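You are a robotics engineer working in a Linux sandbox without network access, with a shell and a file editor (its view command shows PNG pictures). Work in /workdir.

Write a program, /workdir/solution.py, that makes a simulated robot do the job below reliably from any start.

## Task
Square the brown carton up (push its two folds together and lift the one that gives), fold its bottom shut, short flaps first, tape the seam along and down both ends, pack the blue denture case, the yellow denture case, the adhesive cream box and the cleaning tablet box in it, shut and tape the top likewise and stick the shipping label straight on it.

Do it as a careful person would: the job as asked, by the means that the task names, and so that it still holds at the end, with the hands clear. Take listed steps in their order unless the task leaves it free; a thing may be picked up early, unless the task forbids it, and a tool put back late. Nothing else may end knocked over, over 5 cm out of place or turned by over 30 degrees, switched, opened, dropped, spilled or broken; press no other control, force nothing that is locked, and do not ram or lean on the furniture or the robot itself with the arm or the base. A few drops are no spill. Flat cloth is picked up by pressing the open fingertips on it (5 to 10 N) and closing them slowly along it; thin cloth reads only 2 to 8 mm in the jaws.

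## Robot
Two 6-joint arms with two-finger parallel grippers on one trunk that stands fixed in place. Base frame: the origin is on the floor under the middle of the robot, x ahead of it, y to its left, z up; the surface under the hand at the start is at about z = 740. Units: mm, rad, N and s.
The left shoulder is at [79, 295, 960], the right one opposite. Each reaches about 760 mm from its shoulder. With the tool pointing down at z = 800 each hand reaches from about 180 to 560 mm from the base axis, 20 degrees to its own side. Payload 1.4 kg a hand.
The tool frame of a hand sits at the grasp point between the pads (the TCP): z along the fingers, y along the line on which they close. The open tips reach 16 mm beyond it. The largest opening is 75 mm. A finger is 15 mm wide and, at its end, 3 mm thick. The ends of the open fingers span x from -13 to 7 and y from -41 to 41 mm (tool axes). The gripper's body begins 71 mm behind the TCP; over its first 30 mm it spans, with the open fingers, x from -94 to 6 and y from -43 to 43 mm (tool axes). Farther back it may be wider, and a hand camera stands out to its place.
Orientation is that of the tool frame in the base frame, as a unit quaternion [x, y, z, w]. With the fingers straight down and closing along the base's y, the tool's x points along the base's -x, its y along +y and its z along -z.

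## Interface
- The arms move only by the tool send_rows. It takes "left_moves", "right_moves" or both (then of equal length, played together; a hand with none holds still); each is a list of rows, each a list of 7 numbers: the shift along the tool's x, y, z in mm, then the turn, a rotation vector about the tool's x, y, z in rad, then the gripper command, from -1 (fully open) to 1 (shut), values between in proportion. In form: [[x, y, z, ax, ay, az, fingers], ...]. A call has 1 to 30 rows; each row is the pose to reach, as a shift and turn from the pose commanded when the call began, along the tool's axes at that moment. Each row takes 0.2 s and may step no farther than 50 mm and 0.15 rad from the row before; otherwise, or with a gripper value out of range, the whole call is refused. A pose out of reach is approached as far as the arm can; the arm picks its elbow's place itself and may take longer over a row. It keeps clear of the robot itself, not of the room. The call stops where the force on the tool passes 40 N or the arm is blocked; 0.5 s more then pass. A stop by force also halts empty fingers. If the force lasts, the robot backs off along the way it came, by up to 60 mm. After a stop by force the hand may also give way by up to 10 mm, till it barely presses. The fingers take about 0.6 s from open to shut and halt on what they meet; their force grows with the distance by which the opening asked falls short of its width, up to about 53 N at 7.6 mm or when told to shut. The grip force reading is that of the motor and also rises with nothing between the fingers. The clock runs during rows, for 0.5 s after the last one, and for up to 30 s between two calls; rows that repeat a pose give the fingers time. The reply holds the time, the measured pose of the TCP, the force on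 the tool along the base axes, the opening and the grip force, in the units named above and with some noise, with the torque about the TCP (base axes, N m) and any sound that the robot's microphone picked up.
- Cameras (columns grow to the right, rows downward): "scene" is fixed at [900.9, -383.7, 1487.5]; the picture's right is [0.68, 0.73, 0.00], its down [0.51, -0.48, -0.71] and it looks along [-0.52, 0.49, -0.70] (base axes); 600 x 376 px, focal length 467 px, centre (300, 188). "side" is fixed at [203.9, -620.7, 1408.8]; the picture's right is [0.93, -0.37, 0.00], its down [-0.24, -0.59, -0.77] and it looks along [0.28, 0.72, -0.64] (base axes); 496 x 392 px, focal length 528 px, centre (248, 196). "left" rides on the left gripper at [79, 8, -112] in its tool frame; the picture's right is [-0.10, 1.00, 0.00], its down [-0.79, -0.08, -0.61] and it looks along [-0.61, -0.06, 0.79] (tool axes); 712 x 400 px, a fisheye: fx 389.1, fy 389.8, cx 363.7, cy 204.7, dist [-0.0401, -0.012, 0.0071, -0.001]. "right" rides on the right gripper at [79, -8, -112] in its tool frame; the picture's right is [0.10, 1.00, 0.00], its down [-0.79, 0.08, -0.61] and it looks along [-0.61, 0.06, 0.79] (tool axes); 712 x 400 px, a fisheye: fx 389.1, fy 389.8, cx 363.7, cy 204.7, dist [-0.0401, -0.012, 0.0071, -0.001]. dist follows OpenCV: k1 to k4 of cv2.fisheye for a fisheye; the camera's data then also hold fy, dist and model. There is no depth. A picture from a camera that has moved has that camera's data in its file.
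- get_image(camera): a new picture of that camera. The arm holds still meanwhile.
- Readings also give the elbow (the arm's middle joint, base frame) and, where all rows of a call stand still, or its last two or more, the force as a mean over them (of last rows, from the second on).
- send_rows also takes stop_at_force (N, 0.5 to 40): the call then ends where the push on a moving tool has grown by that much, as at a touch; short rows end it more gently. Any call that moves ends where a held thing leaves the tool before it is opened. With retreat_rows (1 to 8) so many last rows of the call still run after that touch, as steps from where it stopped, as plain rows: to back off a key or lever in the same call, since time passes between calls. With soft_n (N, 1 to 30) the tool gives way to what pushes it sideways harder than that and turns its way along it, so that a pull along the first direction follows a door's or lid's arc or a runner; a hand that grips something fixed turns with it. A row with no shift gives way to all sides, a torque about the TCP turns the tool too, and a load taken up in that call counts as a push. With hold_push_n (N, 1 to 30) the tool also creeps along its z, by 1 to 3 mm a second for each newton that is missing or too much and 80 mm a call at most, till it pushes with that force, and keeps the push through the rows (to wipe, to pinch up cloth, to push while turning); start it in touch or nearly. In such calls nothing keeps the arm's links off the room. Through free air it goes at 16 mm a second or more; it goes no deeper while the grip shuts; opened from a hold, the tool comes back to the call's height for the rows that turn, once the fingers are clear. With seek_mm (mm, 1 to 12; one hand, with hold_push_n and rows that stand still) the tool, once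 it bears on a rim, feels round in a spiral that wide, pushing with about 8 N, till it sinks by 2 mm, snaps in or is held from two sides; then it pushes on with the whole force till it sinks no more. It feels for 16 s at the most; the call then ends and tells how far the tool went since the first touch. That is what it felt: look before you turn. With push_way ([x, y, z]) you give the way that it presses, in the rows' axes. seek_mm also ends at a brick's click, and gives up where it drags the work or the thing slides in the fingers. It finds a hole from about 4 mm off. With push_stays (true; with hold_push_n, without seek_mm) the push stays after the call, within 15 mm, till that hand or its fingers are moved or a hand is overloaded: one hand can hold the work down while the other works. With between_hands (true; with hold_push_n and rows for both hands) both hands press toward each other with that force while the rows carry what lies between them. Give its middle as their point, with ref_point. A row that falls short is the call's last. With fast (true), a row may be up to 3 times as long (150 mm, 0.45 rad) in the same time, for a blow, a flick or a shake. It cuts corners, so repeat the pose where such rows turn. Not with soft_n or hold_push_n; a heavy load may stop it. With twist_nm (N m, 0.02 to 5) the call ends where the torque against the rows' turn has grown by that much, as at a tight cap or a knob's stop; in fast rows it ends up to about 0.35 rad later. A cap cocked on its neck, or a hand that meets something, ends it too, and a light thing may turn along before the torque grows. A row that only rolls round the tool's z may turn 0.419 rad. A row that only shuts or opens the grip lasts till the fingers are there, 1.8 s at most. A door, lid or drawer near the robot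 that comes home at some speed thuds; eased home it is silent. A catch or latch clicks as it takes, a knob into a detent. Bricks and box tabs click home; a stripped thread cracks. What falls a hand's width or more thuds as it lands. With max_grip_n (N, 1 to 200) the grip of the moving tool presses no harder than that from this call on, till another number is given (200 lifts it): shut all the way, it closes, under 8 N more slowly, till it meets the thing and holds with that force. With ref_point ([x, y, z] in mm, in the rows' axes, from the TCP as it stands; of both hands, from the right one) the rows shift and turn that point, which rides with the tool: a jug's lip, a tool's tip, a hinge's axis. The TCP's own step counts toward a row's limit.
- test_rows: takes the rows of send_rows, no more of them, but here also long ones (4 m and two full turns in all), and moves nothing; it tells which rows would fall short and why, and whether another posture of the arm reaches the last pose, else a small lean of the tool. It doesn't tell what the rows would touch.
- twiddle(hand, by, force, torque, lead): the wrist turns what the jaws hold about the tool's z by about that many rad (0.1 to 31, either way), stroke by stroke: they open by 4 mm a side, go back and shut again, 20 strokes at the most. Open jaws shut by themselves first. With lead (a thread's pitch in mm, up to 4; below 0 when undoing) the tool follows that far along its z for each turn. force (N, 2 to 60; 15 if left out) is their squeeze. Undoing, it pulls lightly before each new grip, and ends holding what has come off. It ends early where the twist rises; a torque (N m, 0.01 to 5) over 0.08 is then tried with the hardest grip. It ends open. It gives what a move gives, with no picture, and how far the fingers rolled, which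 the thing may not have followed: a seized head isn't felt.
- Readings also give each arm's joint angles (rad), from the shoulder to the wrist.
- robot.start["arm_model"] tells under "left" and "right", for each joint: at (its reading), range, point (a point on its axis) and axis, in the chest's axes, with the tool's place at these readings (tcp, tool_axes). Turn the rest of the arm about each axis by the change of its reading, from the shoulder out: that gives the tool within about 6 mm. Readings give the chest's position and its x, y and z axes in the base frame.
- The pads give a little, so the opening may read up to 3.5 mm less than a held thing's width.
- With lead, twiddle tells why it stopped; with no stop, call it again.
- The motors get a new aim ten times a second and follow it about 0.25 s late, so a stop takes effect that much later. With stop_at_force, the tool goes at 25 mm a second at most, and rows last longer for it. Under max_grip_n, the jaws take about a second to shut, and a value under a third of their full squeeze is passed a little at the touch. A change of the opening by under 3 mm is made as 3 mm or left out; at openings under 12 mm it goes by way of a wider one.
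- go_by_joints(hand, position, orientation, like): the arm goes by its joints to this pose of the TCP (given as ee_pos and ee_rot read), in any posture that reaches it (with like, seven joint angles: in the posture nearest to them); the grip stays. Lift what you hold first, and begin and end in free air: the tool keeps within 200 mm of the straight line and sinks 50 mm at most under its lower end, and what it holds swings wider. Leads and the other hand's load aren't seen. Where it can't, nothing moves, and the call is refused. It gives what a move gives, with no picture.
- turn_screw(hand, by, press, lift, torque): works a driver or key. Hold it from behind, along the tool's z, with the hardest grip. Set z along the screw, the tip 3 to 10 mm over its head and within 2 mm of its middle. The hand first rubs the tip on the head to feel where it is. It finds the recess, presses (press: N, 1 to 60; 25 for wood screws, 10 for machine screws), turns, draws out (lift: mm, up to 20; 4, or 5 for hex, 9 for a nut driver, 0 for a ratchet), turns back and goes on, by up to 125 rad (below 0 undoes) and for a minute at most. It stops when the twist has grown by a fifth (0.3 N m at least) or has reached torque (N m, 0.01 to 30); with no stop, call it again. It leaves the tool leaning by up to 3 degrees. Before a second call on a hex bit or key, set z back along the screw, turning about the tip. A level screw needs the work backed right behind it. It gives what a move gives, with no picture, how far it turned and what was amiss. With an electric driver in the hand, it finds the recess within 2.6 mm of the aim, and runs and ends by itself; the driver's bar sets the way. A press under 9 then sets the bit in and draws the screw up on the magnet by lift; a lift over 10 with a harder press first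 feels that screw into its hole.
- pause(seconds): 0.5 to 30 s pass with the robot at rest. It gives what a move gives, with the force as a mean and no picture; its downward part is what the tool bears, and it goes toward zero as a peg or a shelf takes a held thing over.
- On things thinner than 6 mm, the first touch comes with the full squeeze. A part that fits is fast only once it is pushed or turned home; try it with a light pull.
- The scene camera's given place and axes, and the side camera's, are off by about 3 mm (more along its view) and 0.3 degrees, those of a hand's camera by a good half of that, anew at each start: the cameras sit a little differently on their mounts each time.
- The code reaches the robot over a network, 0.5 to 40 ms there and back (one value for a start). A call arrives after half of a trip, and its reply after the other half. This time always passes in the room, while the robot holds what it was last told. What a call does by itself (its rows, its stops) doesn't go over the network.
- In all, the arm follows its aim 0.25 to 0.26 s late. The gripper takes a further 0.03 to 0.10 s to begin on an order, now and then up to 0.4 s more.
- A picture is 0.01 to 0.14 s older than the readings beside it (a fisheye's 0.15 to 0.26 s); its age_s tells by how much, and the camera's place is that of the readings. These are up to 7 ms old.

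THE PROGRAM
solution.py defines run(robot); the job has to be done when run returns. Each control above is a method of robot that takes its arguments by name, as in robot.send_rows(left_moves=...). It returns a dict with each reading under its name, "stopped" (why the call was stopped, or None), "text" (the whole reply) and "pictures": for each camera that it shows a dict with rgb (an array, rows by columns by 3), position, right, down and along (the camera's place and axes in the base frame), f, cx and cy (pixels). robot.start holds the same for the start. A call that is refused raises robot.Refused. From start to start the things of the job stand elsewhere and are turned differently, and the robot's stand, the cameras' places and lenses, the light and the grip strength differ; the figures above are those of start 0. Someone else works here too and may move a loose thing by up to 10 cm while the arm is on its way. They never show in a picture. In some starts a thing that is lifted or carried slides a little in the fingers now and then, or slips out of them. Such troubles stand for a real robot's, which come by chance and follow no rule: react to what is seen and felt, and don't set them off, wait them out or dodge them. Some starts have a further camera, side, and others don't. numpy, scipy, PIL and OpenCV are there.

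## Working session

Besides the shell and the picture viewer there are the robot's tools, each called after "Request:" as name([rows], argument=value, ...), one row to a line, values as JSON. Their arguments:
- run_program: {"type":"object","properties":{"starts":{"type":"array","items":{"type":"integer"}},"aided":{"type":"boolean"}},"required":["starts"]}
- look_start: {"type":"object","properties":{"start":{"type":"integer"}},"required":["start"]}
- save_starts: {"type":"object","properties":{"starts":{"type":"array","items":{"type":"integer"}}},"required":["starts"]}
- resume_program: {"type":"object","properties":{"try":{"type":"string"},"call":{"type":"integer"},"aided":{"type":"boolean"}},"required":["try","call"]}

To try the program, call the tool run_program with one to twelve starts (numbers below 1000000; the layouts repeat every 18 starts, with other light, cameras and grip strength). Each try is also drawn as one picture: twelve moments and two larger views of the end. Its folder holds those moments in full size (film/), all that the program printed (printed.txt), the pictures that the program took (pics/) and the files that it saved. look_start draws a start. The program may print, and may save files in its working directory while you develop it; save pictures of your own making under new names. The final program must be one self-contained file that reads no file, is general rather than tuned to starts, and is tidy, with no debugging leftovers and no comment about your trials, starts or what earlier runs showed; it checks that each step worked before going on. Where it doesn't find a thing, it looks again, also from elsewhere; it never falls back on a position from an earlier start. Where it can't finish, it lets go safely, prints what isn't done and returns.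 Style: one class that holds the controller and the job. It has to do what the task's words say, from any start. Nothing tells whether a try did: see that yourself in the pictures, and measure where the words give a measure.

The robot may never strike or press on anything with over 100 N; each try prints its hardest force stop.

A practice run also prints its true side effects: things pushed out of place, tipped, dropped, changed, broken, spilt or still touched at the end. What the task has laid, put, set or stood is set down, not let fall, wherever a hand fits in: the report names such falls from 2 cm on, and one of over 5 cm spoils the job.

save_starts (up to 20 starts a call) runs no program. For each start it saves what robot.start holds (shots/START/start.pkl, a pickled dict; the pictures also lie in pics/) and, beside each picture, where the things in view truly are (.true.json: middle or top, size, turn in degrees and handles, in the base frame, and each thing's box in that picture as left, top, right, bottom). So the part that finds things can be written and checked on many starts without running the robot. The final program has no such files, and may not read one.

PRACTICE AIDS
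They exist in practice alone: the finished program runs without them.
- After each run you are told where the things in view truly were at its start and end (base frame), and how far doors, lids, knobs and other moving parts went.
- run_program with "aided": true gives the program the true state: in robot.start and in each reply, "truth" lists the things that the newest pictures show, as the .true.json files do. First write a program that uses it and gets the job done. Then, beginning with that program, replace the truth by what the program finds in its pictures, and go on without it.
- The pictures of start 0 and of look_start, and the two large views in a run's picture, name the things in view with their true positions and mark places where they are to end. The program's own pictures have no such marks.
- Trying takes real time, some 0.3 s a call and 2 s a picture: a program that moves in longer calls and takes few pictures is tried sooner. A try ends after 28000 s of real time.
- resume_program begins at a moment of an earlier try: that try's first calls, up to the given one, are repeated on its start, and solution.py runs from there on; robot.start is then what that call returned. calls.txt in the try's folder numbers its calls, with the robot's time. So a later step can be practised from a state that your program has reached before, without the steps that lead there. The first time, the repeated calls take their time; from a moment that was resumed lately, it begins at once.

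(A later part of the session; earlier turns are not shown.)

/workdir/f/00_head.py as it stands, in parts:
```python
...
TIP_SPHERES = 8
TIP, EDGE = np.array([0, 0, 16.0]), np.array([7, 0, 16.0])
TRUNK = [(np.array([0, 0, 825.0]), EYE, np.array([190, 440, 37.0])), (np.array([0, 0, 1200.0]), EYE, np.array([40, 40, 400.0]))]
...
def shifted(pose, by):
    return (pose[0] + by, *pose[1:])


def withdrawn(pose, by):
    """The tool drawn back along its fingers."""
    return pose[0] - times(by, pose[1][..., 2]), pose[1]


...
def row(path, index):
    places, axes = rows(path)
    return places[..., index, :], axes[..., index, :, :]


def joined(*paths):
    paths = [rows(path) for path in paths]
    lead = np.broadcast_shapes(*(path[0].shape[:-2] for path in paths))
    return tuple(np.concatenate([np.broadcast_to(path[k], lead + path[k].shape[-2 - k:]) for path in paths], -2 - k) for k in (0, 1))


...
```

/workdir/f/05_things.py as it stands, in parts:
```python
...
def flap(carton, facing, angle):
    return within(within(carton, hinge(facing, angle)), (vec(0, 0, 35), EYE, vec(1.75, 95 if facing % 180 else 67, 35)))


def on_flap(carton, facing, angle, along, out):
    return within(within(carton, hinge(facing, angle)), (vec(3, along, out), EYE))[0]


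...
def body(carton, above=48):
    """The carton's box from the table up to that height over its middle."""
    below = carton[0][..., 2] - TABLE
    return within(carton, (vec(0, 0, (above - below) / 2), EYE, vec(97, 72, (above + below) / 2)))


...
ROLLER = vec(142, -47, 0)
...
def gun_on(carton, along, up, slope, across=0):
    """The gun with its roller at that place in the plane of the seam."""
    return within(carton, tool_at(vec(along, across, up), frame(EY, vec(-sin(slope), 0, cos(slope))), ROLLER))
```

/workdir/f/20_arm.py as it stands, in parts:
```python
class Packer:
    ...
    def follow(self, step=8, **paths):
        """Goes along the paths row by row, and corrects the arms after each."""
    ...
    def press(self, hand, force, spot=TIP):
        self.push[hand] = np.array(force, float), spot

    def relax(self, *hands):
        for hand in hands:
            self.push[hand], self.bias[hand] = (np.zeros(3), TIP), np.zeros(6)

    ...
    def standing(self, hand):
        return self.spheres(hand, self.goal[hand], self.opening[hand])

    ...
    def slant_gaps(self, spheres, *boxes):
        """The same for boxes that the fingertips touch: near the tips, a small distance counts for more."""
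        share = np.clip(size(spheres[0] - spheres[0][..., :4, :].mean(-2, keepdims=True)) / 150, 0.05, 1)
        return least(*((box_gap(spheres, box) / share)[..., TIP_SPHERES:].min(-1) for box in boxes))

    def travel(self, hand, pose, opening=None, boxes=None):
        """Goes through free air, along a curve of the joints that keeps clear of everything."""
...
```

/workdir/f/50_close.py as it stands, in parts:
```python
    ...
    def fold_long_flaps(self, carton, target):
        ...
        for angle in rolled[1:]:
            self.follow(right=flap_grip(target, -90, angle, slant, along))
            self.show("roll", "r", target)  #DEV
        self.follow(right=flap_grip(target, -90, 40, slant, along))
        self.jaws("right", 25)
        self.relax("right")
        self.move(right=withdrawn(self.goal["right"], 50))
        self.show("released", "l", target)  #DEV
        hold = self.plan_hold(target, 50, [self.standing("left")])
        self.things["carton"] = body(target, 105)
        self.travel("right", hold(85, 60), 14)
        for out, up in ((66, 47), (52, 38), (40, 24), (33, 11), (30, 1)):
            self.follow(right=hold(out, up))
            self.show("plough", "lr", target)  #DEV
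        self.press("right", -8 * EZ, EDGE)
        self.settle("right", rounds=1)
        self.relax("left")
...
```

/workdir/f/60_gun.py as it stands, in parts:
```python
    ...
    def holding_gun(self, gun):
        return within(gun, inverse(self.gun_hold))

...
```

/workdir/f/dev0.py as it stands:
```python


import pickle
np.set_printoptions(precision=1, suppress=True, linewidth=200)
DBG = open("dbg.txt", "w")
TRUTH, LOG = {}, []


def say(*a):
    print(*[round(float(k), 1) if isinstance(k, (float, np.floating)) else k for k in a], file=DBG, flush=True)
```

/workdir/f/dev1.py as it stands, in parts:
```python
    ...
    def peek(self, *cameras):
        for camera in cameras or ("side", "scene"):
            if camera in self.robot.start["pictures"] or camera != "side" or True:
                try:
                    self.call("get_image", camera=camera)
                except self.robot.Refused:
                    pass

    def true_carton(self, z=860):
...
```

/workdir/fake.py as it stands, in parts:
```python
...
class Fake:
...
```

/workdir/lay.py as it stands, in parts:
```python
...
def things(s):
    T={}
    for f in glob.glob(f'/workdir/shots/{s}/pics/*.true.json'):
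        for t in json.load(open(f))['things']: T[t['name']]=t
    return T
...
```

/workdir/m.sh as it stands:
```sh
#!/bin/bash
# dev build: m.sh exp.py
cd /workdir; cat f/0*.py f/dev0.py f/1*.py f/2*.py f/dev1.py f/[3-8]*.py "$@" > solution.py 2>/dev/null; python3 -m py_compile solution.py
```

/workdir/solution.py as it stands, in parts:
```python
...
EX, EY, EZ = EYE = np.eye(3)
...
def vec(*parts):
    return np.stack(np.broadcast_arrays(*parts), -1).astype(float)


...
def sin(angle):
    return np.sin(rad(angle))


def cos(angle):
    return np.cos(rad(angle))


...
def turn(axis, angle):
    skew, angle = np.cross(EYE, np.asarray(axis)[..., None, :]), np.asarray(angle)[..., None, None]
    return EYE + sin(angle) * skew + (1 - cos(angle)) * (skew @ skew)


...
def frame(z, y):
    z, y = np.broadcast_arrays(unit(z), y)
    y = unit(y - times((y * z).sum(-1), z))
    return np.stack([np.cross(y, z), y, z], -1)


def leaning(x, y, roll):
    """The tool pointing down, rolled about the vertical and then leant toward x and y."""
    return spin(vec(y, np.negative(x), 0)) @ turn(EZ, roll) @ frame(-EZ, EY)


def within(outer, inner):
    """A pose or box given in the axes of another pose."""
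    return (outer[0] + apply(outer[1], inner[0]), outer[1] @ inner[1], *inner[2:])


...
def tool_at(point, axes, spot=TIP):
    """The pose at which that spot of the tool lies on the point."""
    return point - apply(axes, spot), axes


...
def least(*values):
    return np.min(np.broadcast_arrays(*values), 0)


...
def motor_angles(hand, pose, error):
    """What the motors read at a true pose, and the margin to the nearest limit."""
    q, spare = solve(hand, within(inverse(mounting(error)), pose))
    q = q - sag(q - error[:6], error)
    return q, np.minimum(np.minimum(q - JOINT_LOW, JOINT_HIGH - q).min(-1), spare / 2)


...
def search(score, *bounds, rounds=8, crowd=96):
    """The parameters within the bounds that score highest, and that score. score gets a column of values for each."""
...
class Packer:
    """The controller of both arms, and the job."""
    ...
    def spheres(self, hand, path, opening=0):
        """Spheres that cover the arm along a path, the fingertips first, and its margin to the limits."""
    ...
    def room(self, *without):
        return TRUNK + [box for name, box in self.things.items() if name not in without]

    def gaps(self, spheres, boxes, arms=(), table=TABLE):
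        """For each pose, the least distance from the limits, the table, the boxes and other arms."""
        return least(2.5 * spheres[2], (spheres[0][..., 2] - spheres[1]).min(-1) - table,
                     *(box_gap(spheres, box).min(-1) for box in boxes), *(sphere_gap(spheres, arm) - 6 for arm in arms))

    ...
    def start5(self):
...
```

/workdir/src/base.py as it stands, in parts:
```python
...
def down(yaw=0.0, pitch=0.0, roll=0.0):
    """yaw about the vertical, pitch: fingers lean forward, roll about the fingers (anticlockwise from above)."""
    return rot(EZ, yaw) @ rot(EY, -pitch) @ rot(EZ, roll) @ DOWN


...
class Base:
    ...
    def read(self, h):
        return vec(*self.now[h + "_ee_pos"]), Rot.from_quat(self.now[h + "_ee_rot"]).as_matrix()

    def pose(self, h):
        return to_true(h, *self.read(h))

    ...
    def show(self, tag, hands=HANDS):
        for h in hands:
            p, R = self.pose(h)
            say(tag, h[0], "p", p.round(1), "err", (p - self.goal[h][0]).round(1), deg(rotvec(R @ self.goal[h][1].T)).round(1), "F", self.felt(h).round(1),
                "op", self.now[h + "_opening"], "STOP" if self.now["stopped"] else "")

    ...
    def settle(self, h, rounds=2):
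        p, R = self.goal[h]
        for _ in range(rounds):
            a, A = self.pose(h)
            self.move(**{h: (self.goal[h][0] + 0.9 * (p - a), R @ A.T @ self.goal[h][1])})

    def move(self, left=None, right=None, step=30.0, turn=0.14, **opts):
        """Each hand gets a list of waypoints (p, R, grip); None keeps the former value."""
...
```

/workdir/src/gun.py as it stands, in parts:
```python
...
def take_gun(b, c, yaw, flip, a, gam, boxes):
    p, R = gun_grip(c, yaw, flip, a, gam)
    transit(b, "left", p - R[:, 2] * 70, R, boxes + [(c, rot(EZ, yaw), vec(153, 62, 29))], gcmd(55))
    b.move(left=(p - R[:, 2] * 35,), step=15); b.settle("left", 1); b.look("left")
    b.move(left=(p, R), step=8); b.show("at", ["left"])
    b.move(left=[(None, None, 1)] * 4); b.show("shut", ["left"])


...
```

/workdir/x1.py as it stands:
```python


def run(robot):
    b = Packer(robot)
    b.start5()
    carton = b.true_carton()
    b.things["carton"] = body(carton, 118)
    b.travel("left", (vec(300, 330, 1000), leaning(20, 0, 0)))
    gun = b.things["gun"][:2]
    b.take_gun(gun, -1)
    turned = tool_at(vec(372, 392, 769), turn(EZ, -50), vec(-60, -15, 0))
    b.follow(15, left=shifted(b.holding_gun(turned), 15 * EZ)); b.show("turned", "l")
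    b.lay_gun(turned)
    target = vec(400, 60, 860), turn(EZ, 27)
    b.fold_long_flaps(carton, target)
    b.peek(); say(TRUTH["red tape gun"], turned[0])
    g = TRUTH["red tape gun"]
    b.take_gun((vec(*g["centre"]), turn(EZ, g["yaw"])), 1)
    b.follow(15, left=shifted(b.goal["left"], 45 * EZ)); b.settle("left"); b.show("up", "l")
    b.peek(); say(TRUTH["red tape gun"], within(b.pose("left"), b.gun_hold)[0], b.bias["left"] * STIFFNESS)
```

```bash
cd /workdir && cat src/sq.py src/turn.py src/fold.py; cat runs/039_start5/dbg.txt | sed -E 's/  +/ /g' | cut -c1-220; tail -60 runs/039_start5/calls.txt | cut -c1-100 | head -20; ls runs/039_start5
```

```text
TIP = vec(0, 0, 16)


def flatframe(T):
    f = T["front bottom flap"]
    v = vec(*f["axis"]); v[2] = 0; v = unit(v); u = np.cross(v, EZ)
    c = vec(*f["pivot"]) + 48 * u - 70 * v; c[2] = TABLE
    return c, u, v


def gcmd(opening):
    return 2 * (75 - opening) / 75 - 1


def at(h, t, R, F=(0, 0, 0), off=TIP):
    return bear(h, t - R @ off, R, (vec(*F), t))


def square(b, top=148, zl=0.0, zr=8.5, shift=90):
    OFF = {"left": TIP, "right": vec(0, -13, 16)}
    tip = lambda h: b.pose(h)[0] + b.pose(h)[1] @ OFF[h]
    A = lambda h, t, F=(0, 0, 0): at(h, t, R[h], F, OFF[h])
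    c, u, v = flatframe(b.truth)
    yaw = deg(np.arctan2(u[1], u[0]))
    R = {"left": rot(u, -30) @ down(yaw, 10), "right": rot(u, 20) @ down(yaw, 20)}
    P = {h: c + v * 190 * SIDE[h] for h in HANDS}
    b.move(left=A("left", P["left"] + EZ * 60) + (1,), right=A("right", P["right"] + EZ * 60) + (gcmd(26),))
    b.move(**{h: A(h, P[h] + EZ * 15) for h in HANDS}, step=15)
    b.move(**{h: A(h, P[h], (0, 0, -4)) for h in HANDS}, step=5)
    z0 = {h: tip(h)[2] for h in HANDS}
    Z = {"left": z0["left"] + zl, "right": z0["right"] + zr}
    off = {h: 0.0 for h in HANDS}
    for y in (187, 184, 181, 178, 174, 170, 166, 162):
        b.move(**{h: A(h, (c + v * y * SIDE[h]) * vec(1, 1, 0) + EZ * (Z[h] + off[h])) for h in HANDS}, step=5)
        for h in HANDS:
            off[h] += 0.7 * (Z[h] - tip(h)[2])
    T = {h: tip(h) for h in HANDS}
    say("tips", T, z0)
    L = lambda y, z, fy=0, fz=0: A("left", T["left"] + v * y + EZ * z, v * fy + EZ * fz)
    Rt = lambda y, z, fy=0, fz=0: A("right", T["right"] + v * y + EZ * z, v * fy + EZ * fz)
    b.move(left=L(0, 0, -7, -0.6), right=Rt(0, 0, 8, -1), step=8)
    b.move(right=Rt(0, 30, 8), step=8)
    for f in (12, 16, 20, 23, 26, 29, 32, 35):
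        b.move(left=L(0, 0, -f * 0.9, -2), right=Rt(0, 30, f, -0.08 * f), step=10); b.angles(f)
        if b.truth["left wall"]["now"] > 5:
            break
    arc = lambda a, s=0, fy=0, fz=0, dz=0: Rt(140 - 140 * np.cos(rad(a)) - s, 140 * np.sin(rad(a)) - 10 + dz, fy, fz)
    for a, f in ((17, 19), (24, 17), (32, 13), (40, 9), (50, 6), (60, 3)):
        b.move(left=L(0, 0, -f, -3), right=arc(a, 0, f, -f * np.tan(rad(a / 3)), 5), step=12); b.angles(a); b.show(a, ["right"])
    b.move(left=L(0, 4), right=arc(60))
    b.move(left=L(-shift, 4), right=arc(60, shift), step=10); b.show("shift"); b.angles()
    for a in (75, 90, 100):
        b.move(right=arc(a, shift, 1), step=10); b.show(a, ["right"]); b.angles()
    b.move(right=arc(100, shift, 1, -5, -3), step=5); b.show("press", ["right"]); b.angles()
    b.move(left=L(-shift + 20, 50), step=15)
    b.move(left=L(-shift + 60, 200))
    for a in (110, 120, 130, 138):
        b.move(right=arc(a, shift, 2, -3, 3), step=10); b.show(a, ["right"]); b.angles()
    b.wait(15)
    for a in (135, 120, 105, 90):
        b.move(right=arc(a, shift, 0, 0, 10), step=10); b.angles(a)
    b.move(right=arc(85, shift, 0, 0, 60), step=10); b.angles("free")


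def thing_boxes(T):
    out = [T["wall"]] if "wall" in T else []
    for n, t in T.items():
        if n != "wall" and "size" in t and "centre" in t and len(t["size"]) == 3 and "carton" not in n and n != "label feeder":
            c, h = vec(*t["centre"]), vec(*t["size"]) / 2
            if n == "shipping label":
                c, h = c * (1, 1, 0) + (0, 0, 778) + rot(EZ, t["yaw"]) @ vec(0, 13, 0), vec(60, 72, 38)
            out.append((c, rot(EZ, t["yaw"]), h))
    return out


def room_gap(h, p, R, opening, boxes, table=True):
    c, r, m = balls(h, p, R, opening)
    g = min([m.min() * 150] + [box_gap(c, r, B).min() - 10 for B in BODY] + [box_gap(c, r, B).min() for B in boxes] + [(c[..., 2] - r).min() - TABLE if table else 1e3])
    return g, c, r


def plan_turn(c0, C0, c1, C1, boxes, grip, share=1.0):
    w = rotvec(C1 @ C0.T)
    ks = np.linspace(0, 1, 5)
    D = Rot.from_rotvec(ks[:, None] * w).as_matrix()
    Dh = Rot.from_rotvec(ks[:, None] * w * share).as_matrix()
    Cs = D @ C0
    cs = c0 + (c1 - c0) * ks[:, None]
    cs[:, 2] = TABLE + np.abs(Cs[:, 2, :]) @ vec(95, 70, 120)
    out = {}
    for h in HANDS:
        s = SIDE[h]
        wide = h == "right"
        def poses(x):
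            y = vec(0, np.cos(rad(x[0])), np.sin(rad(x[0])))
            R = Cs @ frame(-s * EX * np.cos(rad(x[1])) + np.cross(EX, y) * np.sin(rad(x[1])), y)
            if not wide:
                R = Rot.from_rotvec(ks[:, None] * w * x[3]).as_matrix() @ R[0] @ rot(EZ, x[2])
            return cs + Cs @ vec(95 * s, *grip) - R @ TIP, R
        def score(x):
            p, R = poses(x)
            g, c, r = room_gap(h, p, R, 70 * wide, boxes)
            loc = (c - cs[:, None]) @ Cs
            dist = np.linalg.norm(loc[0] - vec(95 * s, *grip), axis=-1)
            own = box_gap(loc, r, (np.zeros(3), np.eye(3), vec(95, 70, 120)))
            return min(g, (own[:, TIPS:] / np.minimum(dist[TIPS:] / 120, 1)).min(), 30 + 100 * (abs(np.cos(rad(x[0]))) - 0.7) if wide else 35 + 5 * x[3])
        x, sc = search(score, (-90, -70, -180, 0.3), (270, 70, 180, 1))
        say("turn", h, x, sc)
        out[h] = poses(x)
    return out, cs, Cs


def transit(b, h, p, R, boxes, g=None, extra=None):
    """Goes through free air along a curve in joint space that keeps clear of things."""
    o = HANDS[h == "left"]
    op = lambda k: (1 - b.grip[k]) * 37.5
    oc, orad, _ = balls(o, b.goal[o][0][None], b.goal[o][1][None], op(o))
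    q0, q1 = ik(h, *b.goal[h])[0], ik(h, p, R)[0]
    opening = max(op(h), 0 if g is None else (1 - g) * 37.5)
    def curve(x, n):
        t = np.linspace(0, 1, n)[:, None]
        return q0 + (q1 - q0) * t + 3 * t * (1 - t) * ((1 - t) * x[:6] + t * x[6:])
    def gaps(x):
        q = curve(x, 21)
        P, Rs = chain(h, q)[:2]
        c, r, m = balls(h, P, Rs, opening)
        m = np.minimum(m, np.minimum(q - Q_MIN, Q_MAX - q).min(1))
        if extra is not None:
            c, r = np.concatenate([c, P[:, None] + extra[:, :3] @ Rs.transpose(0, 2, 1)], 1), np.r_[r, extra[:, 3]]
        return np.min([m * 300, (c[..., 2] - r).min(1) - TABLE, ball_gap(c, r, oc, orad).min((1, 2))] + [box_gap(c, r, B).min(1) for B in BODY + boxes], 0), P
    def score(x):
        G, P = gaps(x)
        s = np.r_[0, np.cumsum(np.linalg.norm(np.diff(P, axis=0), axis=1))]
        want = np.minimum(35, np.minimum(G[0] + 0.25 * s, G[-1] + 0.25 * (s[-1] - s)))
        return min((G - want).min(), 0) - 3 * np.abs(x).sum() - s[-1] / 100
    x = np.zeros(12)
    if gaps(x)[0].min() < 35:
        best = score(x)
        for size in (0.4, 1.0):
            y, sc = search(score, [-size] * 12, [size] * 12, rounds=10, size=60)
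            if sc > best:
                x, best = y, sc
            if best > -15:
                break
        say("transit", h, round(best), gaps(x)[0].round())
    n = int(np.abs(np.diff(curve(x, 21), axis=0)).max(1).sum() / 0.07) + 2
    return b.move(**{h: [(a, A, g) for a, A in zip(*chain(h, curve(x, n)[1:])[:2])]}, step=45, turn=0.145)


def quarter(b, c0, C0, c1, C1, grip, squeeze=4):
    boxes = thing_boxes(b.truth)
    out, cs, Cs = plan_turn(c0, C0, c1, C1, boxes, grip)
    X = C0[:, 0]
    own = [(c0, C0, vec(95, 70, 120))]
    for h in HANDS:
        p, R = out[h]
        transit(b, h, p[0] + X * SIDE[h] * 30, R[0], boxes + own, gcmd(70 * (h == 'right')))
    def W(k, f, out_by=0, dz=0):
        return {h: bear(h, out[h][0][k] + Cs[k][:, 0] * SIDE[h] * out_by + EZ * dz, out[h][1][k], (-f * SIDE[h] * Cs[k][:, 0], out[h][0][k] + out[h][1][k] @ TIP)) for h in HANDS}
    b.move(**W(0, 0), step=8)
    b.move(**W(0, squeeze), step=8); b.show("pinch"); b.angles()
    for k in range(5):
        b.move(**W(k, squeeze, 0, 20), step=12, turn=0.08); b.angles(k)
    b.look("side", "scene")
    b.move(**W(4, squeeze, 0, -5), step=6); b.show("down"); b.angles()
    b.move(**W(4, 0, 30, -3), step=8); b.angles("free")


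def hoist(b, c0, C0, end, c1, yaw1, sag=8):
    """end: -1 bottom, +1 top flap. C0: carton axes with Y up. Stands the carton with that end up."""
    boxes = thing_boxes(b.truth)
    X, up, out = C0[:, 0], C0[:, 1], C0[:, 2] * end
    axis = np.cross(out, up)
    dyaw = yaw1 - deg(np.arctan2(-out[1], -out[0]))
    hinge0 = c0 + up * 70 + out * 48
    back = rot(EZ, dyaw) @ -out
    hinge1 = c1 * (1, 1, 0) + EZ * (TABLE + 168) + back * 70
    ks = np.array([0, 0, 0.5, 1, 1, 1, 1, 1])
    edge = hinge1 - back * 140 - EZ * 168
    arc = [edge + back * (140 * np.sin(a) - 168 * np.cos(a)) + EZ * (168 * np.sin(a) + 140 * np.cos(a)) for a in rad((57, 57, 68, 79, 90))]
    top = arc[0] + EZ * 18
    hinges = np.array([hinge0, hinge0 + EZ * 30, (hinge0 + top) / 2 + EZ * 25, top] + [a + EZ * 3 for a in arc[1:]])
    def poses(x, side):
        bend, slant, along = x
        R0 = frame(-out * np.cos(rad(slant)) + X * np.sin(rad(slant)), up * side)
        tilt = bend + (90 - bend) * ks
        D = turns(EZ, rad(dyaw * ks)) @ turns(axis, rad(tilt))
        p, R = hinges + D @ (out * 48 + X * along), D @ R0
        p[0] = hinge0 + out * 70 + X * along + D[0] @ (-out * 22 + up * (38 * np.tan(rad(bend)) + 20 - 37))
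        return p, R
    def score(x, h, side):
        p, R = poses(x, side)
        g, c, r = room_gap(h, p, R, 40, boxes)
        c0_, r0_, _ = balls(h, p[:1], R[:1], 75)
        walls = min(box_gap(c0_, r0_, (c0 + X * s * 95, C0, vec(2, 70, 118))).min() for s in (-1, 1))
        return min(g, walls + 15, box_gap(c0_[:, 26:], r0_[26:], (c0, C0, vec(95, 70, 120))).min(), 45) - 0.3 * x[0] - 0.1 * abs(x[2])
    found = [(search(lambda x: score(x, h, side), (10, -60, -40), (45, 60, 40), rounds=4, size=42), h, side) for h in HANDS for side in (-1, 1)]
    say("hoist", found)
    (x, sc), h, side = max(found, key=lambda f: f[0][1])
    p, R = poses(x, side)
    transit(b, h, p[0] - R[0][:, 2] * 60, R[0], boxes + [(c0, C0, vec(95, 70, 120))], -1)
    b.move(**{h: (p[0], R[0])}, step=15); b.angles("in")
    b.move(**{h: [(p[1], R[1], -0.5)] + [(None, None, 1)] * 4}, step=10); b.angles("shut"); b.show("shut", [h])
    for k in range(2, 8):
        b.move(**{h: (p[k], R[k])}, step=12, turn=0.08); b.angles(k); b.show(k, [h])
    b.move(**{h: [(None, None, 0.2)] * 3}); b.angles("open")
    b.move(**{h: (p[7] + EZ * 70,)}, step=15); b.angles("free")
    return h


def stand_frame(b, z=860):
    """Middle, seam direction (leftward) of the standing carton, from the truth."""
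    for n in ("inside", "brown carton", "left wall", "right wall"):
        b.truth.pop(n, None)
    b.look("side"); b.look("scene")
    T = b.truth
    if "inside" in T:
        c, X = vec(*T["inside"]["top"]), rot(EZ, T["inside"]["yaw"]) @ EX
    else:
        l, r = vec(*T["left wall"]["centre"]), vec(*T["right wall"]["centre"])
        c, X = (l + r) / 2, unit(l - r)
    c[2] = z
    return c, X if X[1] + X[0] > 0 else -X


def flap_box(c, N, long, theta):
    """The flap over the wall with outward normal N, folded in by theta (degrees, one or many)."""
    th = rad(np.atleast_1d(theta).astype(float))[:, None]
    f, n = EZ * np.cos(th) - N * np.sin(th), N * np.cos(th) + EZ * np.sin(th)
    hinge = c + (N * 70 + EZ * 48 if long else N * 95 + EZ * 44.5)
    return (hinge + 35 * f)[:, None], np.stack([np.cross(f, n), f, n], -1), vec(95 if long else 67, 35, 1.5)


def leaning(x):
    """Tool axes from its lean toward x and y and its roll, in degrees."""
    x = np.atleast_2d(rad(x))
    return Rot.from_rotvec(x[:, [1, 0, 2]] * (1, -1, 0)).as_matrix() @ turns(EZ, x[:, 2]) @ DOWN


def plan_pair(c, X, N, long, thetas, others, boxes, r=52):
    """Both hands fold the flaps over the walls N (left hand) and -N (right hand)."""
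    k = np.linspace(0, 1, len(thetas))[:, None]
    flaps = {h: flap_box(c, N * SIDE[h], long, thetas) for h in HANDS}
    T = np.cross(EZ, N)
    body = (c, np.column_stack([X, np.cross(EZ, X), EZ]), vec(95, 70, 48))
    def poses(x):
        out = {}
        for h, y in zip(HANDS, (x[:6], x[6:12])):
            R = leaning(y[:3] + k * y[3:])
            m, A, _ = flaps[h]
            out[h] = m[:, 0] + A[:, :, 1] * (r - 35) + A[:, :, 2] * 3 + T * x[12] - R @ TIP, R
        return out
    def score(x):
        P = poses(x)
        gs, S = [], []
        for h in HANDS:
            g, cs, rs = room_gap(h, *P[h], 0, boxes + others)
            reach = np.minimum(np.linalg.norm(cs - (P[h][0] + P[h][1] @ TIP)[:, None], axis=-1) / 150, 1)
            gs += [g, (box_gap(cs, rs, flaps[h]) / reach)[:, TIPS:].min(), box_gap(cs, rs, flaps[HANDS[h == "left"]]).min() + 5]
            S += [cs, rs]
        return min(*gs, ball_gap(*S).min() - 5, 30) - 0.02 * np.abs(x[[3, 4, 5, 9, 10, 11]]).sum() - 0.1 * abs(x[12])
    lo, hi = (-40, -60, -180, -30, -30, -1), (60, 60, 180, 30, 30, 1)
    x, sc = search(score, lo + lo + (-40,), hi + hi + (40,), rounds=25, size=100)
    say("pair", x.round(), sc)
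    return poses(x)


def fold_pair(b, c, X, long, top, hold, short_at=90):
    Y = np.cross(EZ, X)
    N = (Y if Y[0] < 0 else -Y) if long else X
    boxes = thing_boxes(b.truth)
    others = [flap_box(c, X * s, False, short_at) if long else flap_box(c, Y * s, True, 0) for s in (-1, 1)]
    thetas = np.linspace(-20, top, 9)
    P = plan_pair(c, X, N, long, thetas, [] if long else others, boxes)
    own = [(c, np.column_stack([X, Y, EZ]), vec(95, 70, 120))]
    for h in HANDS:
        transit(b, h, P[h][0][0] + N * SIDE[h] * 10, P[h][1][0], boxes + own, 1)
    W = lambda k, f=0: {h: bear(h, P[h][0][k], P[h][1][k], (-EZ * f, P[h][0][k])) for h in HANDS}
    for k in range(9):
        b.move(**W(k), step=8); b.angles(round(thetas[k]))
    b.move(**W(8, 3), step=8); b.show("held"); b.angles()
    b.look("scene")
    b.wait(hold); b.angles("held")
    for k in (6, 4, 2, 0):
        b.move(**W(k), step=12)
    b.angles("free")
    for _ in range(3):
        b.wait(10); b.angles("10s")
gun width 21.9
24 turned bbf=-5 lbf=81 rbf=74 [359.0, 91.0, 901.0] -88 t90 |l [372.2 391.9 760.9] e [ 0.2 -0.1 -0.1] 0.2 F [-0.9 0.2 0.3]
long [ 70. -75. -16.9 3.5 27.8] 10.3
37 gripped lbf=81 rbf=74 [355.0, 90.0, 901.0] -88 t90 |r [-59.9 -69.4 92.2] e [ 0. 0.6 -2.4] 0.6 F [-0.7 0.2 0. ]
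52 set lbf=81 rbf=74 [393.0, 59.0, 903.0] -153 t89 |r [-59.5 -69.7 94.9] e [0.4 0.3 0.4] 0.4 F [ 2.2 0.1 -1.6]
60 shorts lbf=100 lw=91 rbf=93 [393.0, 59.0, 902.0] -154 t89 |l [ 0.8 26.5 41.1] e [ 0.8 -1.2 -2.9] 0.2 F [ 0.7 -0. -2.1]
67 roll bbf=20 lbf=100 lw=91 rbf=94 [393.0, 60.0, 903.0] -153 t89 |r [-59.6 -52.8 92. ] e [ 0.4 -0.3 0.9] 0.5 F [-2.1 0.5 1. ]
74 roll bbf=42 lbf=99 lw=90 rbf=94 [394.0, 60.0, 902.0] -153 t89 |r [-60.2 -37.2 81.8] e [-0.2 0.5 0.4] 0.3 F [-0.5 0. -1. ]
81 roll bbf=61 Fbf=-10 Ftf=-2 lbf=101 lw=90 rbf=95 [393.0, 62.0, 904.0] -153 t87 |r [-59.9 -24.9 72.4] e [0.1 2.6 5.5] 1.6 F [ 0.5 -1. -2.2]
92 released bbf=31 lbf=98 lw=90 rbf=93 [396.0, 59.0, 901.0] -154 t90 |l [ 2.1 24.7 41.1] e [ 2.1 -3. -2.9] 0.7 F [ 0.4 0.3 -1.8]
hold [64.2 12. ] -3.0
96 plough bbf=31 lbf=98 lw=90 rbf=93 [396.0, 59.0, 901.0] -154 t90 |l [ 2.1 24.7 41.1] e [ 2.1 -3. -2.9] 0.7 F [ 0.4 0.3 -1.8] |r [ 50.4 -51.2 102.7] e [-0.3 -0.5 -0.2] 0.2 F [-0.1 0.2 -0.7]
99 plough bbf=38 lbf=98 lw=90 rbf=93 [396.0, 61.0, 901.0] -153 t90 |l [ 2.2 25.3 41.1] e [ 2.2 -2.5 -2.9] 0.7 F [ 0.4 0.1 -1.9] |r [ 52.9 -38.8 96. ] e [ 2.2 -2.2 2.2] 0.9 F [ 0.1 1.3 -0.6]
102 plough bbf=53 lbf=98 lw=90 rbf=93 [395.0, 63.0, 901.0] -152 t90 |l [ 2.1 26.2 41. ] e [ 2.1 -1.6 -3. ] 0.6 F [ 0.4 -0.1 -2. ] |r [ 53. -25.7 86.3] e [ 2.3 -1. 6.5] 1.4 F [ 0.5 2.4 -2.1]
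104 plough bbf=69 Ftf=1 lbf=98 lw=90 rbf=93 [395.0, 64.0, 901.0] -152 t90 |l [ 2.1 26.4 40.9] e [ 2.1 -1.4 -3.1] 0.6 F [ 0.4 -0.1 -1.9] |r [ 53.4 -16.7 73.6] e [2.8 1. 6.8] 1.6 F [ 0.1 2.2 -4.6]
106 plough bbf=88 Ftf=1 lbf=98 lw=90 rbf=93 [395.0, 64.0, 901.0] -152 t90 |l [ 2.1 26.4 40.9] e [ 2.1 -1.4 -3.1] 0.6 F [ 0.4 -0.1 -1.9] |r [ 47.9 -11.8 55.8] e [-2.8 2.8 -1. ] 0.9 F [ 0.2 0.8 -3.6]
108 pressed bbf=90 lbf=90 lw=90 rbf=90 [395.0, 64.0, 901.0] -152 t90 |r [ 48.4 -13.4 46.2] e [-1.6 2.6 -3.8] 0.5 F [-0.1 -0.4 -5.4]
second [ 15.9 -48.1 -69.2 -0.2 0.1 0. ] 20.0
114 push -10 bbf=90 lbf=90 lw=90 rbf=90 [395.0, 63.0, 901.0] -152 t90 |l [ 1.1 82.8 96. ] e [ 1.1 1.2 -0.7] 0.7 F [-0.2 -1. -0.4] |r [ 48.8 -14.3 46.1] e [-1.2 1.7 -3.9] 0.4 F [-0.8 -1.7 -4.3]
118 push 10 bbf=90 btf=6 Fbf=3 lbf=90 lw=90 rbf=90 [398.0, 44.0, 901.0] -146 t90 |l [-1.2 63.8 98.4] e [-1.2 -0.4 0.6] 0.2 F [-0.3 -1.3 0.9] |r [ 50.1 -16.2 45.9] e [ 0.1 -0.2 -4.1] 0.3 F [-0.4 -1.3 -5.5]
122 push 30 bbf=90 btf=6 Fbf=3 lbf=90 lw=90 rbf=90 [401.0, 14.0, 901.0] -131 t90 |l [-0.5 48.2 91.7] e [-0.5 0.6 -1.1] 0.5 F [ 0.4 -1.6 0.2] |r [ 50.6 -17. 45.6] e [ 0.6 -1. -4.4] 0.3 F [-0.5 -1. -4.8]
126 push 50 bbf=90 btf=7 Fbf=5 lbf=90 lw=90 rbf=90 [410.0, -5.0, 902.0] -122 t91 |l [-2.7 34.7 81. ] e [-2.7 1.1 -1.4] 0.6 F [ 1.2 -1.7 0.6] |r [ 51.8 -19. 46.4] e [ 1.8 -3. -3.6] 0.8 F [-1.2 -0.9 -4.9]
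130 push 70 bbf=90 btf=12 Fbf=6 lbf=90 lw=90 rbf=90 [415.0, -6.0, 901.0] -124 t92 |l [-3. 27.8 65.7] e [-3. 3.8 -2.2] 1.3 F [ 2.5 -5.5 -1.2] |r [ 54.2 -20.4 46.4] e [ 4.2 -4.4 -3.6] 1.2 F [-2.3 1.1 -7.1]
134 push 90 bbf=90 btf=17 Fbf=3 lbf=90 lw=90 rbf=90 [420.0, -7.0, 900.0] -127 t92 |l [-2.6 23. 47.9] e [-2.5 3. -3.1] 1.3 F [ 3.1 -8. -1.2] |r [ 54.1 -21.5 43.9] e [ 4.1 -5.5 -6.1] 1.6 F [-4.9 3.2 -7.4]
142 hold bbf=78 lbf=91 lw=92 rbf=88 [444.0, 19.0, 907.0] -163 t95 |l [35.5 17.5 54.5] e [35.5 -2.5 3.5] 8.1 F [-2.1 -6.5 0.9] |r [55. 3. 53.] e [ 5. -11. 4.] 2.2 F [ 2.9 12.4 -6.7]
143 left off bbf=82 lbf=89 lw=92 rbf=88 [428.0, 47.0, 901.0] -163 t90 |r [41.4 33.8 43.5] e [-8.6 19.8 -5.5] 2.4 F [-2.9 1.6 -2.8]
{'name': 'red tape gun', 'centre': [427.0, 356.0, 769.0], 'size': [307.0, 125.0, 58.0], 'yaw': -51.0, 'tilt': 0, 'foot_top_z': [740.0, 798.0], 'handles': [[355.0, 417.0, 769.0]]} [422.1 355.7 769. ]
gun width 21.9
160 up bbf=85 Ftf=1 lbf=89 lw=91 rbf=89 [427.0, 49.0, 901.0] -163 t90 |l [378.2 393. 808.1] e [ 0.7 -0.2 2.1] 0.3 F [ 0.6 -0.1 -4.9]
{'name': 'red tape gun', 'centre': [430.0, 357.0, 830.0], 'size': [307.0, 125.0, 58.0], 'yaw': -52.0, 'tilt': 1, 'foot_top_z': [799.0, 861.0], 'handles': [[358.0, 420.0, 831.0]]} [427.5 355.5 831. ] [ 0.5 0.1 0.3 0.1 0.2
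182 303.1 s send_rows
183 303.9 s send_rows
184 304.6 s send_rows
185 305.3 s send_rows
186 306.1 s send_rows
187 307.8 s send_rows
188 312.7 s send_rows
189 313.4 s send_rows
190 314.2 s send_rows
191 315.0 s send_rows
192 315.7 s send_rows
193 316.4 s send_rows
194 317.2 s send_rows
195 317.9 s send_rows
196 318.6 s send_rows
197 319.3 s send_rows
198 320.1 s send_rows
199 320.8 s send_rows
200 321.5 s send_rows
201 322.3 s send_rows
calls.txt
dbg.txt
film.png
printed.txt
solution.py
```

View /workdir/start0/pics/000_scene.png

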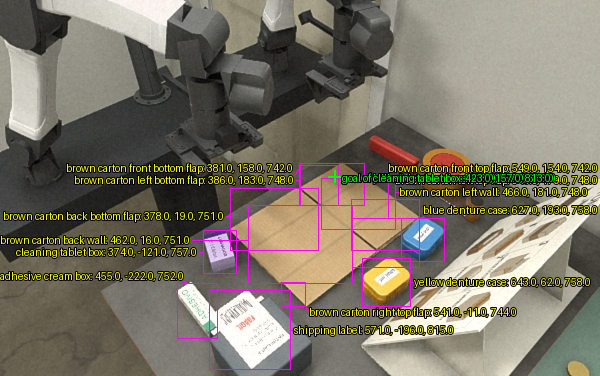

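```bash
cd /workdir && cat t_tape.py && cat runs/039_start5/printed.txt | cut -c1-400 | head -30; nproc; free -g
```

```text
import pickle,sys
exec(open('src/base.py').read().replace('open("dbg.txt", "w")','sys.stdout')); exec(open('src/geo.py').read())
def gun_axes(psi, al):
    d = rot(EZ, psi) @ EX; al=rad(np.asarray(al,float))[:,None]
    a = -(d*np.cos(al)+EZ*np.sin(al)); b = -d*np.sin(al)+EZ*np.cos(al)
    return np.stack([a,b,np.cross(a,b)],-1)
def tool(P,psi,al,gam,ga,flip):
    G=gun_axes(psi,al)
    Rg=frame(-EZ*np.cos(rad(gam))+EX*np.sin(rad(gam)),EY*flip)
    return P+G@vec(ga-142,32,-9),G@Rg
def wall(y): return (vec(0,y+500,1200),np.eye(3),vec(2000,500,1000))
def sc(c,psi,gam,ga,flip,a1=75,a2=40):
    d=rot(EZ,psi)@EX
    P=c+np.array([-107*d-EZ*45,-107*d+EZ*12,EZ*12,107*d+EZ*12,107*d-EZ*45,135*d-EZ*70])
    al=[a1,a1,(a1+a2)/2,a2,a2,a2]
    p,R=tool(P,psi,al,gam,ga,flip)
    cs,r,m=balls('left',p,R,21)
    return min(deg(m.min()),min(box_gap(cs,r,B).min() for B in BODY+[wall(c[1]+370)])-10,(cs[...,2]-r).min()-TABLE-40)
if __name__=="__main__":
  for flip,psis,gams in ((-1,range(-10,61,5),(-15,-5,5,15)),(1,range(100,150,5),(20,30,40,50))):
    print('flip',flip)
    for x in (300,340,380,420,460,500):
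        row=[]
        for y in (-80,-20,40,100,160,220,320):
            best=max((min(sc(vec(x,y,top),psi,gam,ga,flip) for top in (908,836)),psi,gam,ga) for psi in psis for gam in gams for ga in (-60,-110))
            row.append('%4d(%3d,%3d,%4d)'%best)
        print(x,' '.join(row))
2
               total        used        free      shared  buff/cache   available
Mem:               3           0           3           0           0           3
Swap:              0           0           0
```

View /workdir/runs/039_start5/film.png

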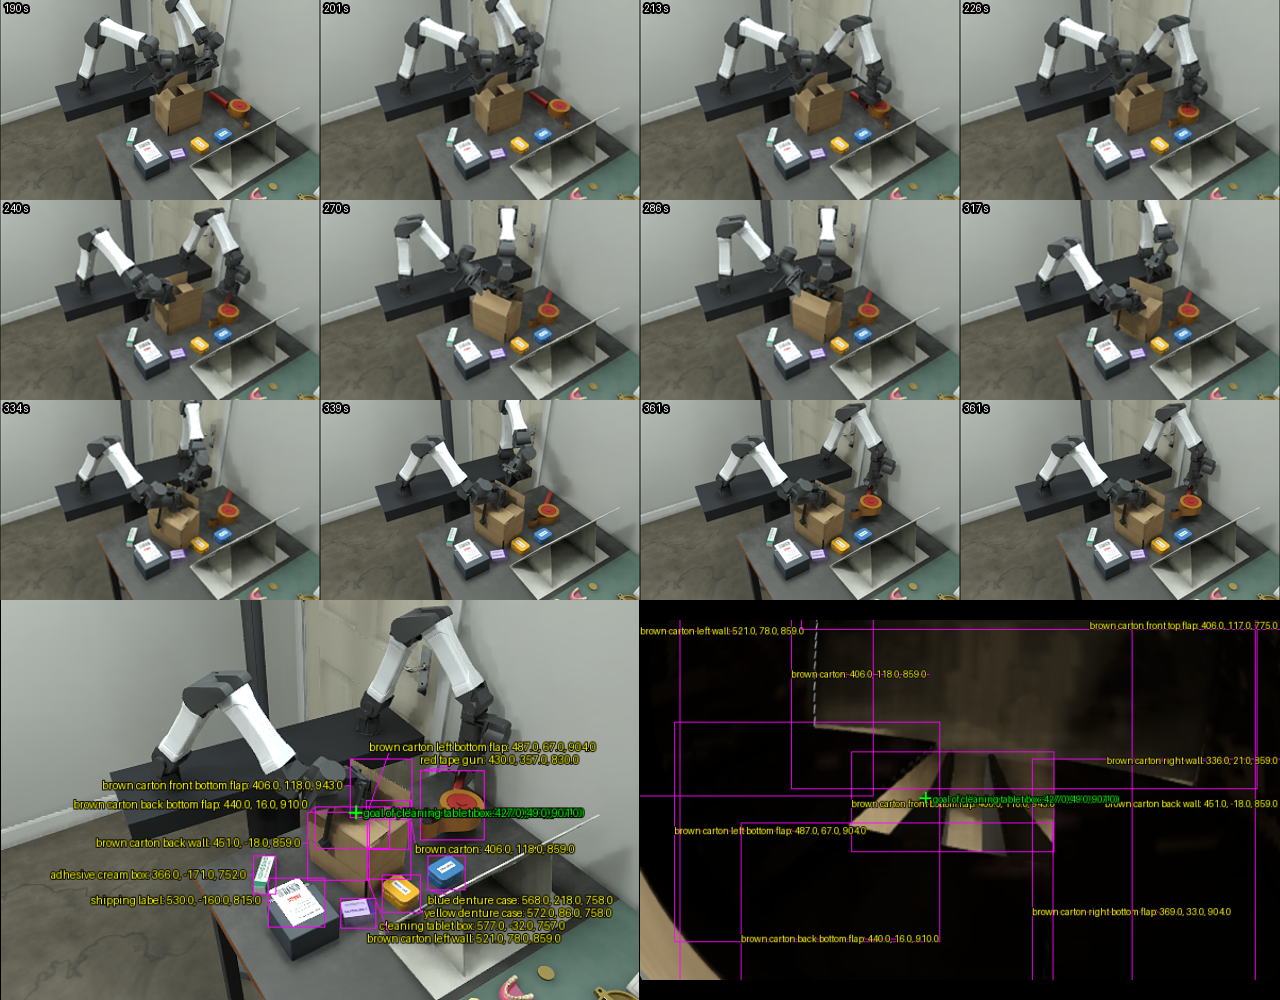

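```bash
cd /workdir && cat > lib.py <<'EOF'
"""Loads the dev build for offline tests."""
import sys, subprocess, json
import fake
import solution as S
from solution import *
S.DBG = sys.stdout
def packer():
    b = Packer(fake.Fake({"left": (vec(330, 300, 1000), leaning(20, 0, 0)), "right": (vec(300, -250, 1000), leaning(20, 0, 0))}))
    return b
EOF
cat > t_hold.py <<'EOF'
from lib import *
b = packer(); b.start5()
HEEL = vec(-5, 0, 16)
for z in (860, 788):
  for c in ((400, 60), (380, 20), (350, 40), (440, 100)):
    carton = vec(*c, z), turn(EZ, 27)
    out = []
    for along in (55, 0, -60):
        def holding(crossing, lean, out=0, up=0):
            return within(carton, tool_at(vec(along, 14 - out, 49 + up), turn(EZ, crossing) @ frame(vec(0, sin(lean), -cos(lean)), EX), HEEL))
        def score(crossing, lean):
            right = b.spheres("right", holding(crossing, lean, vec(0, 30, 70), vec(0, 25, 60)), 30)
            return least(b.gaps(right, b.room("carton")), 35).min(-1) - (abs(crossing) / 10)[:, 0]
        way, best = search(score, (-60, 30), (40, 45), rounds=3, crowd=48)
        out += [along, way, round(best), motor_angles("right", holding(*way), b.error["right"])[0].round()]
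    print(z, c, *out)
EOF
./m.sh x1.py; python3 t_hold.py
```

```text
860 (400, 60) 55 [-10.  45.] 23 [ 31.  49.  65.  50.  46. 108.] 0 [-3.6 44.7] 35 [ 31.  42.  78.  50.  45. 100.] -60 [ 0. 45.] 35 [31. 32. 95. 47. 45. 95.]
860 (380, 20) 55 [-8.2 44.4] 34 [ 28.  43.  76.  50.  46. 102.] 0 [-3.1 45. ] 35 [28. 35. 89. 49. 45. 94.] -60 [-0. 45.] 35 [ 28.  26. 105.  47.  45.  90.]
860 (350, 40) 55 [-3.3 45. ] 35 [ 32.  42.  77.  50.  45. 100.] 0 [ 0. 45.] 35 [32. 33. 93. 47. 45. 96.] -60 [ 0. 45.] 35 [ 33.  21. 111.  40.  45.  97.]
860 (440, 100) 55 [-16.4  45. ] -5 [ 33.  59.  48.  50.  49. 119.] 0 [-8.6 44.9] 21 [ 33.  50.  63.  50.  47. 109.] -60 [-1.2 45. ] 35 [33. 42. 77. 51. 45. 99.]
788 (400, 60) 55 [-6.8 43. ] 34 [ 31.  58.  65.  45.  48. 104.] 0 [ 0. 45.] 35 [31. 51. 78. 44. 45. 95.] -60 [ 0. 45.] 35 [ 31.  39. 100.  33.  45.  95.]
788 (380, 20) 55 [-0.3 41. ] 35 [28. 55. 69. 53. 49. 91.] 0 [ 0. 45.] 35 [28. 45. 91. 42. 45. 90.] -60 [ 0. 45.] 35 [ 28.  34. 110.  33.  45.  90.]
788 (350, 40) 55 [ 0. 45.] 35 [32. 51. 78. 44. 45. 95.] 0 [ 0. 45.] 35 [32. 41. 98. 34. 45. 96.] -60 [ 0. 45.] 35 [ 33.  30. 117.  25.  45.  97.]
788 (440, 100) 55 [-13.3  44.6] 6 [ 33.  67.  48.  44.  48. 115.] 0 [-5.2 43.9] 33 [ 33.  59.  63.  45.  47. 104.] -60 [ 0. 45.] 35 [33. 50. 81. 40. 45. 98.]
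```

```bash
cd /workdir && python3 - <<'EOF'
import re
s = open('f/50_close.py').read()
i = s.index("        hold = self.plan_hold(target, 50")
s = s[:i] + '''
    def shut_long_flaps(self, carton, along=55):
        room, hold = self.room("carton"), self.plan_hold(carton, along, [self.standing("left")])
        self.things["carton"] = body(carton, 105)
        self.travel("right", hold(90, 60), 36)
        for out, up in ((66, 47), (52, 38), (40, 24), (33, 11), (30, 1)):
            self.follow(right=hold(out, up))
            self.show("plough", "lr", carton)  #DEV
        self.press("right", -8 * EZ, HEEL)
        self.settle("right", rounds=1)
        self.relax("left")
        self.move(left=shifted(self.goal["left"], 80 * EZ))
        self.show("pressed", "r", carton)  #DEV

        folding, still = np.linspace(-30, 90, 7), [self.spheres("right", hold(out), 36) for out in (30, 0)]

        def pushing(x, y, roll, dx, dy, angles=folding):
            share = (angles + 30) / 120
            return tool_at(on_flap(carton, 90, angles, along, 50 - 10 * share), leaning(x + share * dx, y + share * dy, roll))

        def score(*way):
            left = self.spheres("left", pushing(*way))
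            return least(self.gaps(left, room, still[:1]), self.gaps(left, [], still[1:])[..., -1:] + 8,
                         self.slant_gaps(left, flap(carton, 90, folding)), 20).min(-1) - (abs(way[3] / 50) + abs(way[4] / 50))[:, 0]

        way, best = search(score, (-40, 60), (-60, 60), (-180, 180), (-30, 30), (-30, 30))
        say("second", way, best)  #DEV
        self.things["carton"] = body(carton, 120)
        self.travel("left", shifted(row(pushing(*way), 0), 10 * carton[1][:, 1]), 0)
        for angle in np.linspace(-20, 90, 12):
            self.follow(left=pushing(*way, angle), right=self.goal["right"])
            self.show("push %d" % angle, "lr", carton) if angle % 20 else 0  #DEV
        self.press("left", -6 * EZ)
        self.settle("left", rounds=1)
        self.relax("right")
        self.opening["right"] = 14
        self.follow(right=joined(hold(30, 5), hold(0, 5), hold(0, 0)))
        self.press("right", -8 * EZ, HEEL)
        self.settle("right", rounds=1)
        self.show("hold", "lr", carton)  #DEV
        self.relax("left")
        self.move(left=withdrawn(self.goal["left"], 50))
        self.things["carton"] = body(carton)
        self.show("left off", "r", carton)  #DEV

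    def plan_hold(self, carton, along, arms):
        """A pose in which the right hand's fingers lie across the seam and keep both long flaps down."""
        def holding(crossing, lean, out=0, up=0):
            return within(carton, tool_at(vec(along, 14 - out, 49 + up), turn(EZ, crossing) @ frame(vec(0, sin(lean), -cos(lean)), EX), HEEL))

        def score(crossing, lean):
            right = self.spheres("right", holding(crossing, lean, vec(30, 30, 70), vec(0, 25, 60)), 36)
            reach = self.spheres("right", holding(crossing, lean))[2]
            return least(self.gaps(right, self.room("carton"), arms), 2.5 * reach, 25).min(-1) - (abs(crossing) / 10 + abs(lean - 44) / 2)[:, 0]

        way, best = search(score, (-50, 30), (40, 45), rounds=3, crowd=48)
        say("hold", way, best)  #DEV
        return lambda out=0, up=0: holding(*way, out, up)
'''
open('f/50_close.py','w').write(s)
s = open('f/00_head.py').read()
s = s.replace("TIP, EDGE = np.array([0, 0, 16.0]), np.array([7, 0, 16.0])", "TIP, HEEL = np.array([0, 0, 16.0]), np.array([-5, 0, 16.0])")
open('f/00_head.py','w').write(s)
EOF
cat > x2.py <<'EOF'


def run(robot):
    b = Packer(robot)
    b.start5()
    gun = vec(427, 356, 769), turn(EZ, -51)
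    b.things["gun"] = (*gun, vec(153, 62, 29))
    carton = vec(397, 61, 860), turn(EZ, 27)
    b.shut_long_flaps(carton)
    b.peek("side", "scene", "right")
    b.take_gun(gun, 1)
    b.follow(15, left=shifted(b.goal["left"], 45 * EZ))
    carton = b.true_carton()
    spot = within(b.gun_hold, (ROLLER, EYE))[0]
    b.travel("left", b.holding_gun(gun_on(carton, -130, 90, 75)))
    b.press("left", (0, 0, 0), spot)
    b.settle("left"); b.show("over", "lr", carton)
    b.follow(15, left=b.holding_gun(gun_on(carton, -122, 5, 75))); b.show("before", "lr", carton)
    b.peek("side", "scene", "left", "right"); say(TRUTH["red tape gun"], within(b.pose("left"), b.gun_hold)[0])
EOF
./m.sh x2.py && python3 fake.py 397 61 27 860
```

```text
hold [-9.7 44. ] 23.3
second [ 25.2 -54.2 -64.   -0.    0. ] 20.0
gun width 20.0
travel left -17 [ 2. 24. 44. 47. 45. 49. 40.]
{'name': 'red tape gun', 'centre': [418.0, 395.0, 769.0], 'size': [307.0, 125.0, 58.0], 'yaw': 9.0, 'tilt': 0, 'foot_top_z': [740.0, 798.0], 'handles': [[329.0, 364.0, 769.0]], 'box': [392, 171, 470, 244]} [ 280.5    1.8 1014. ]
4 s
```

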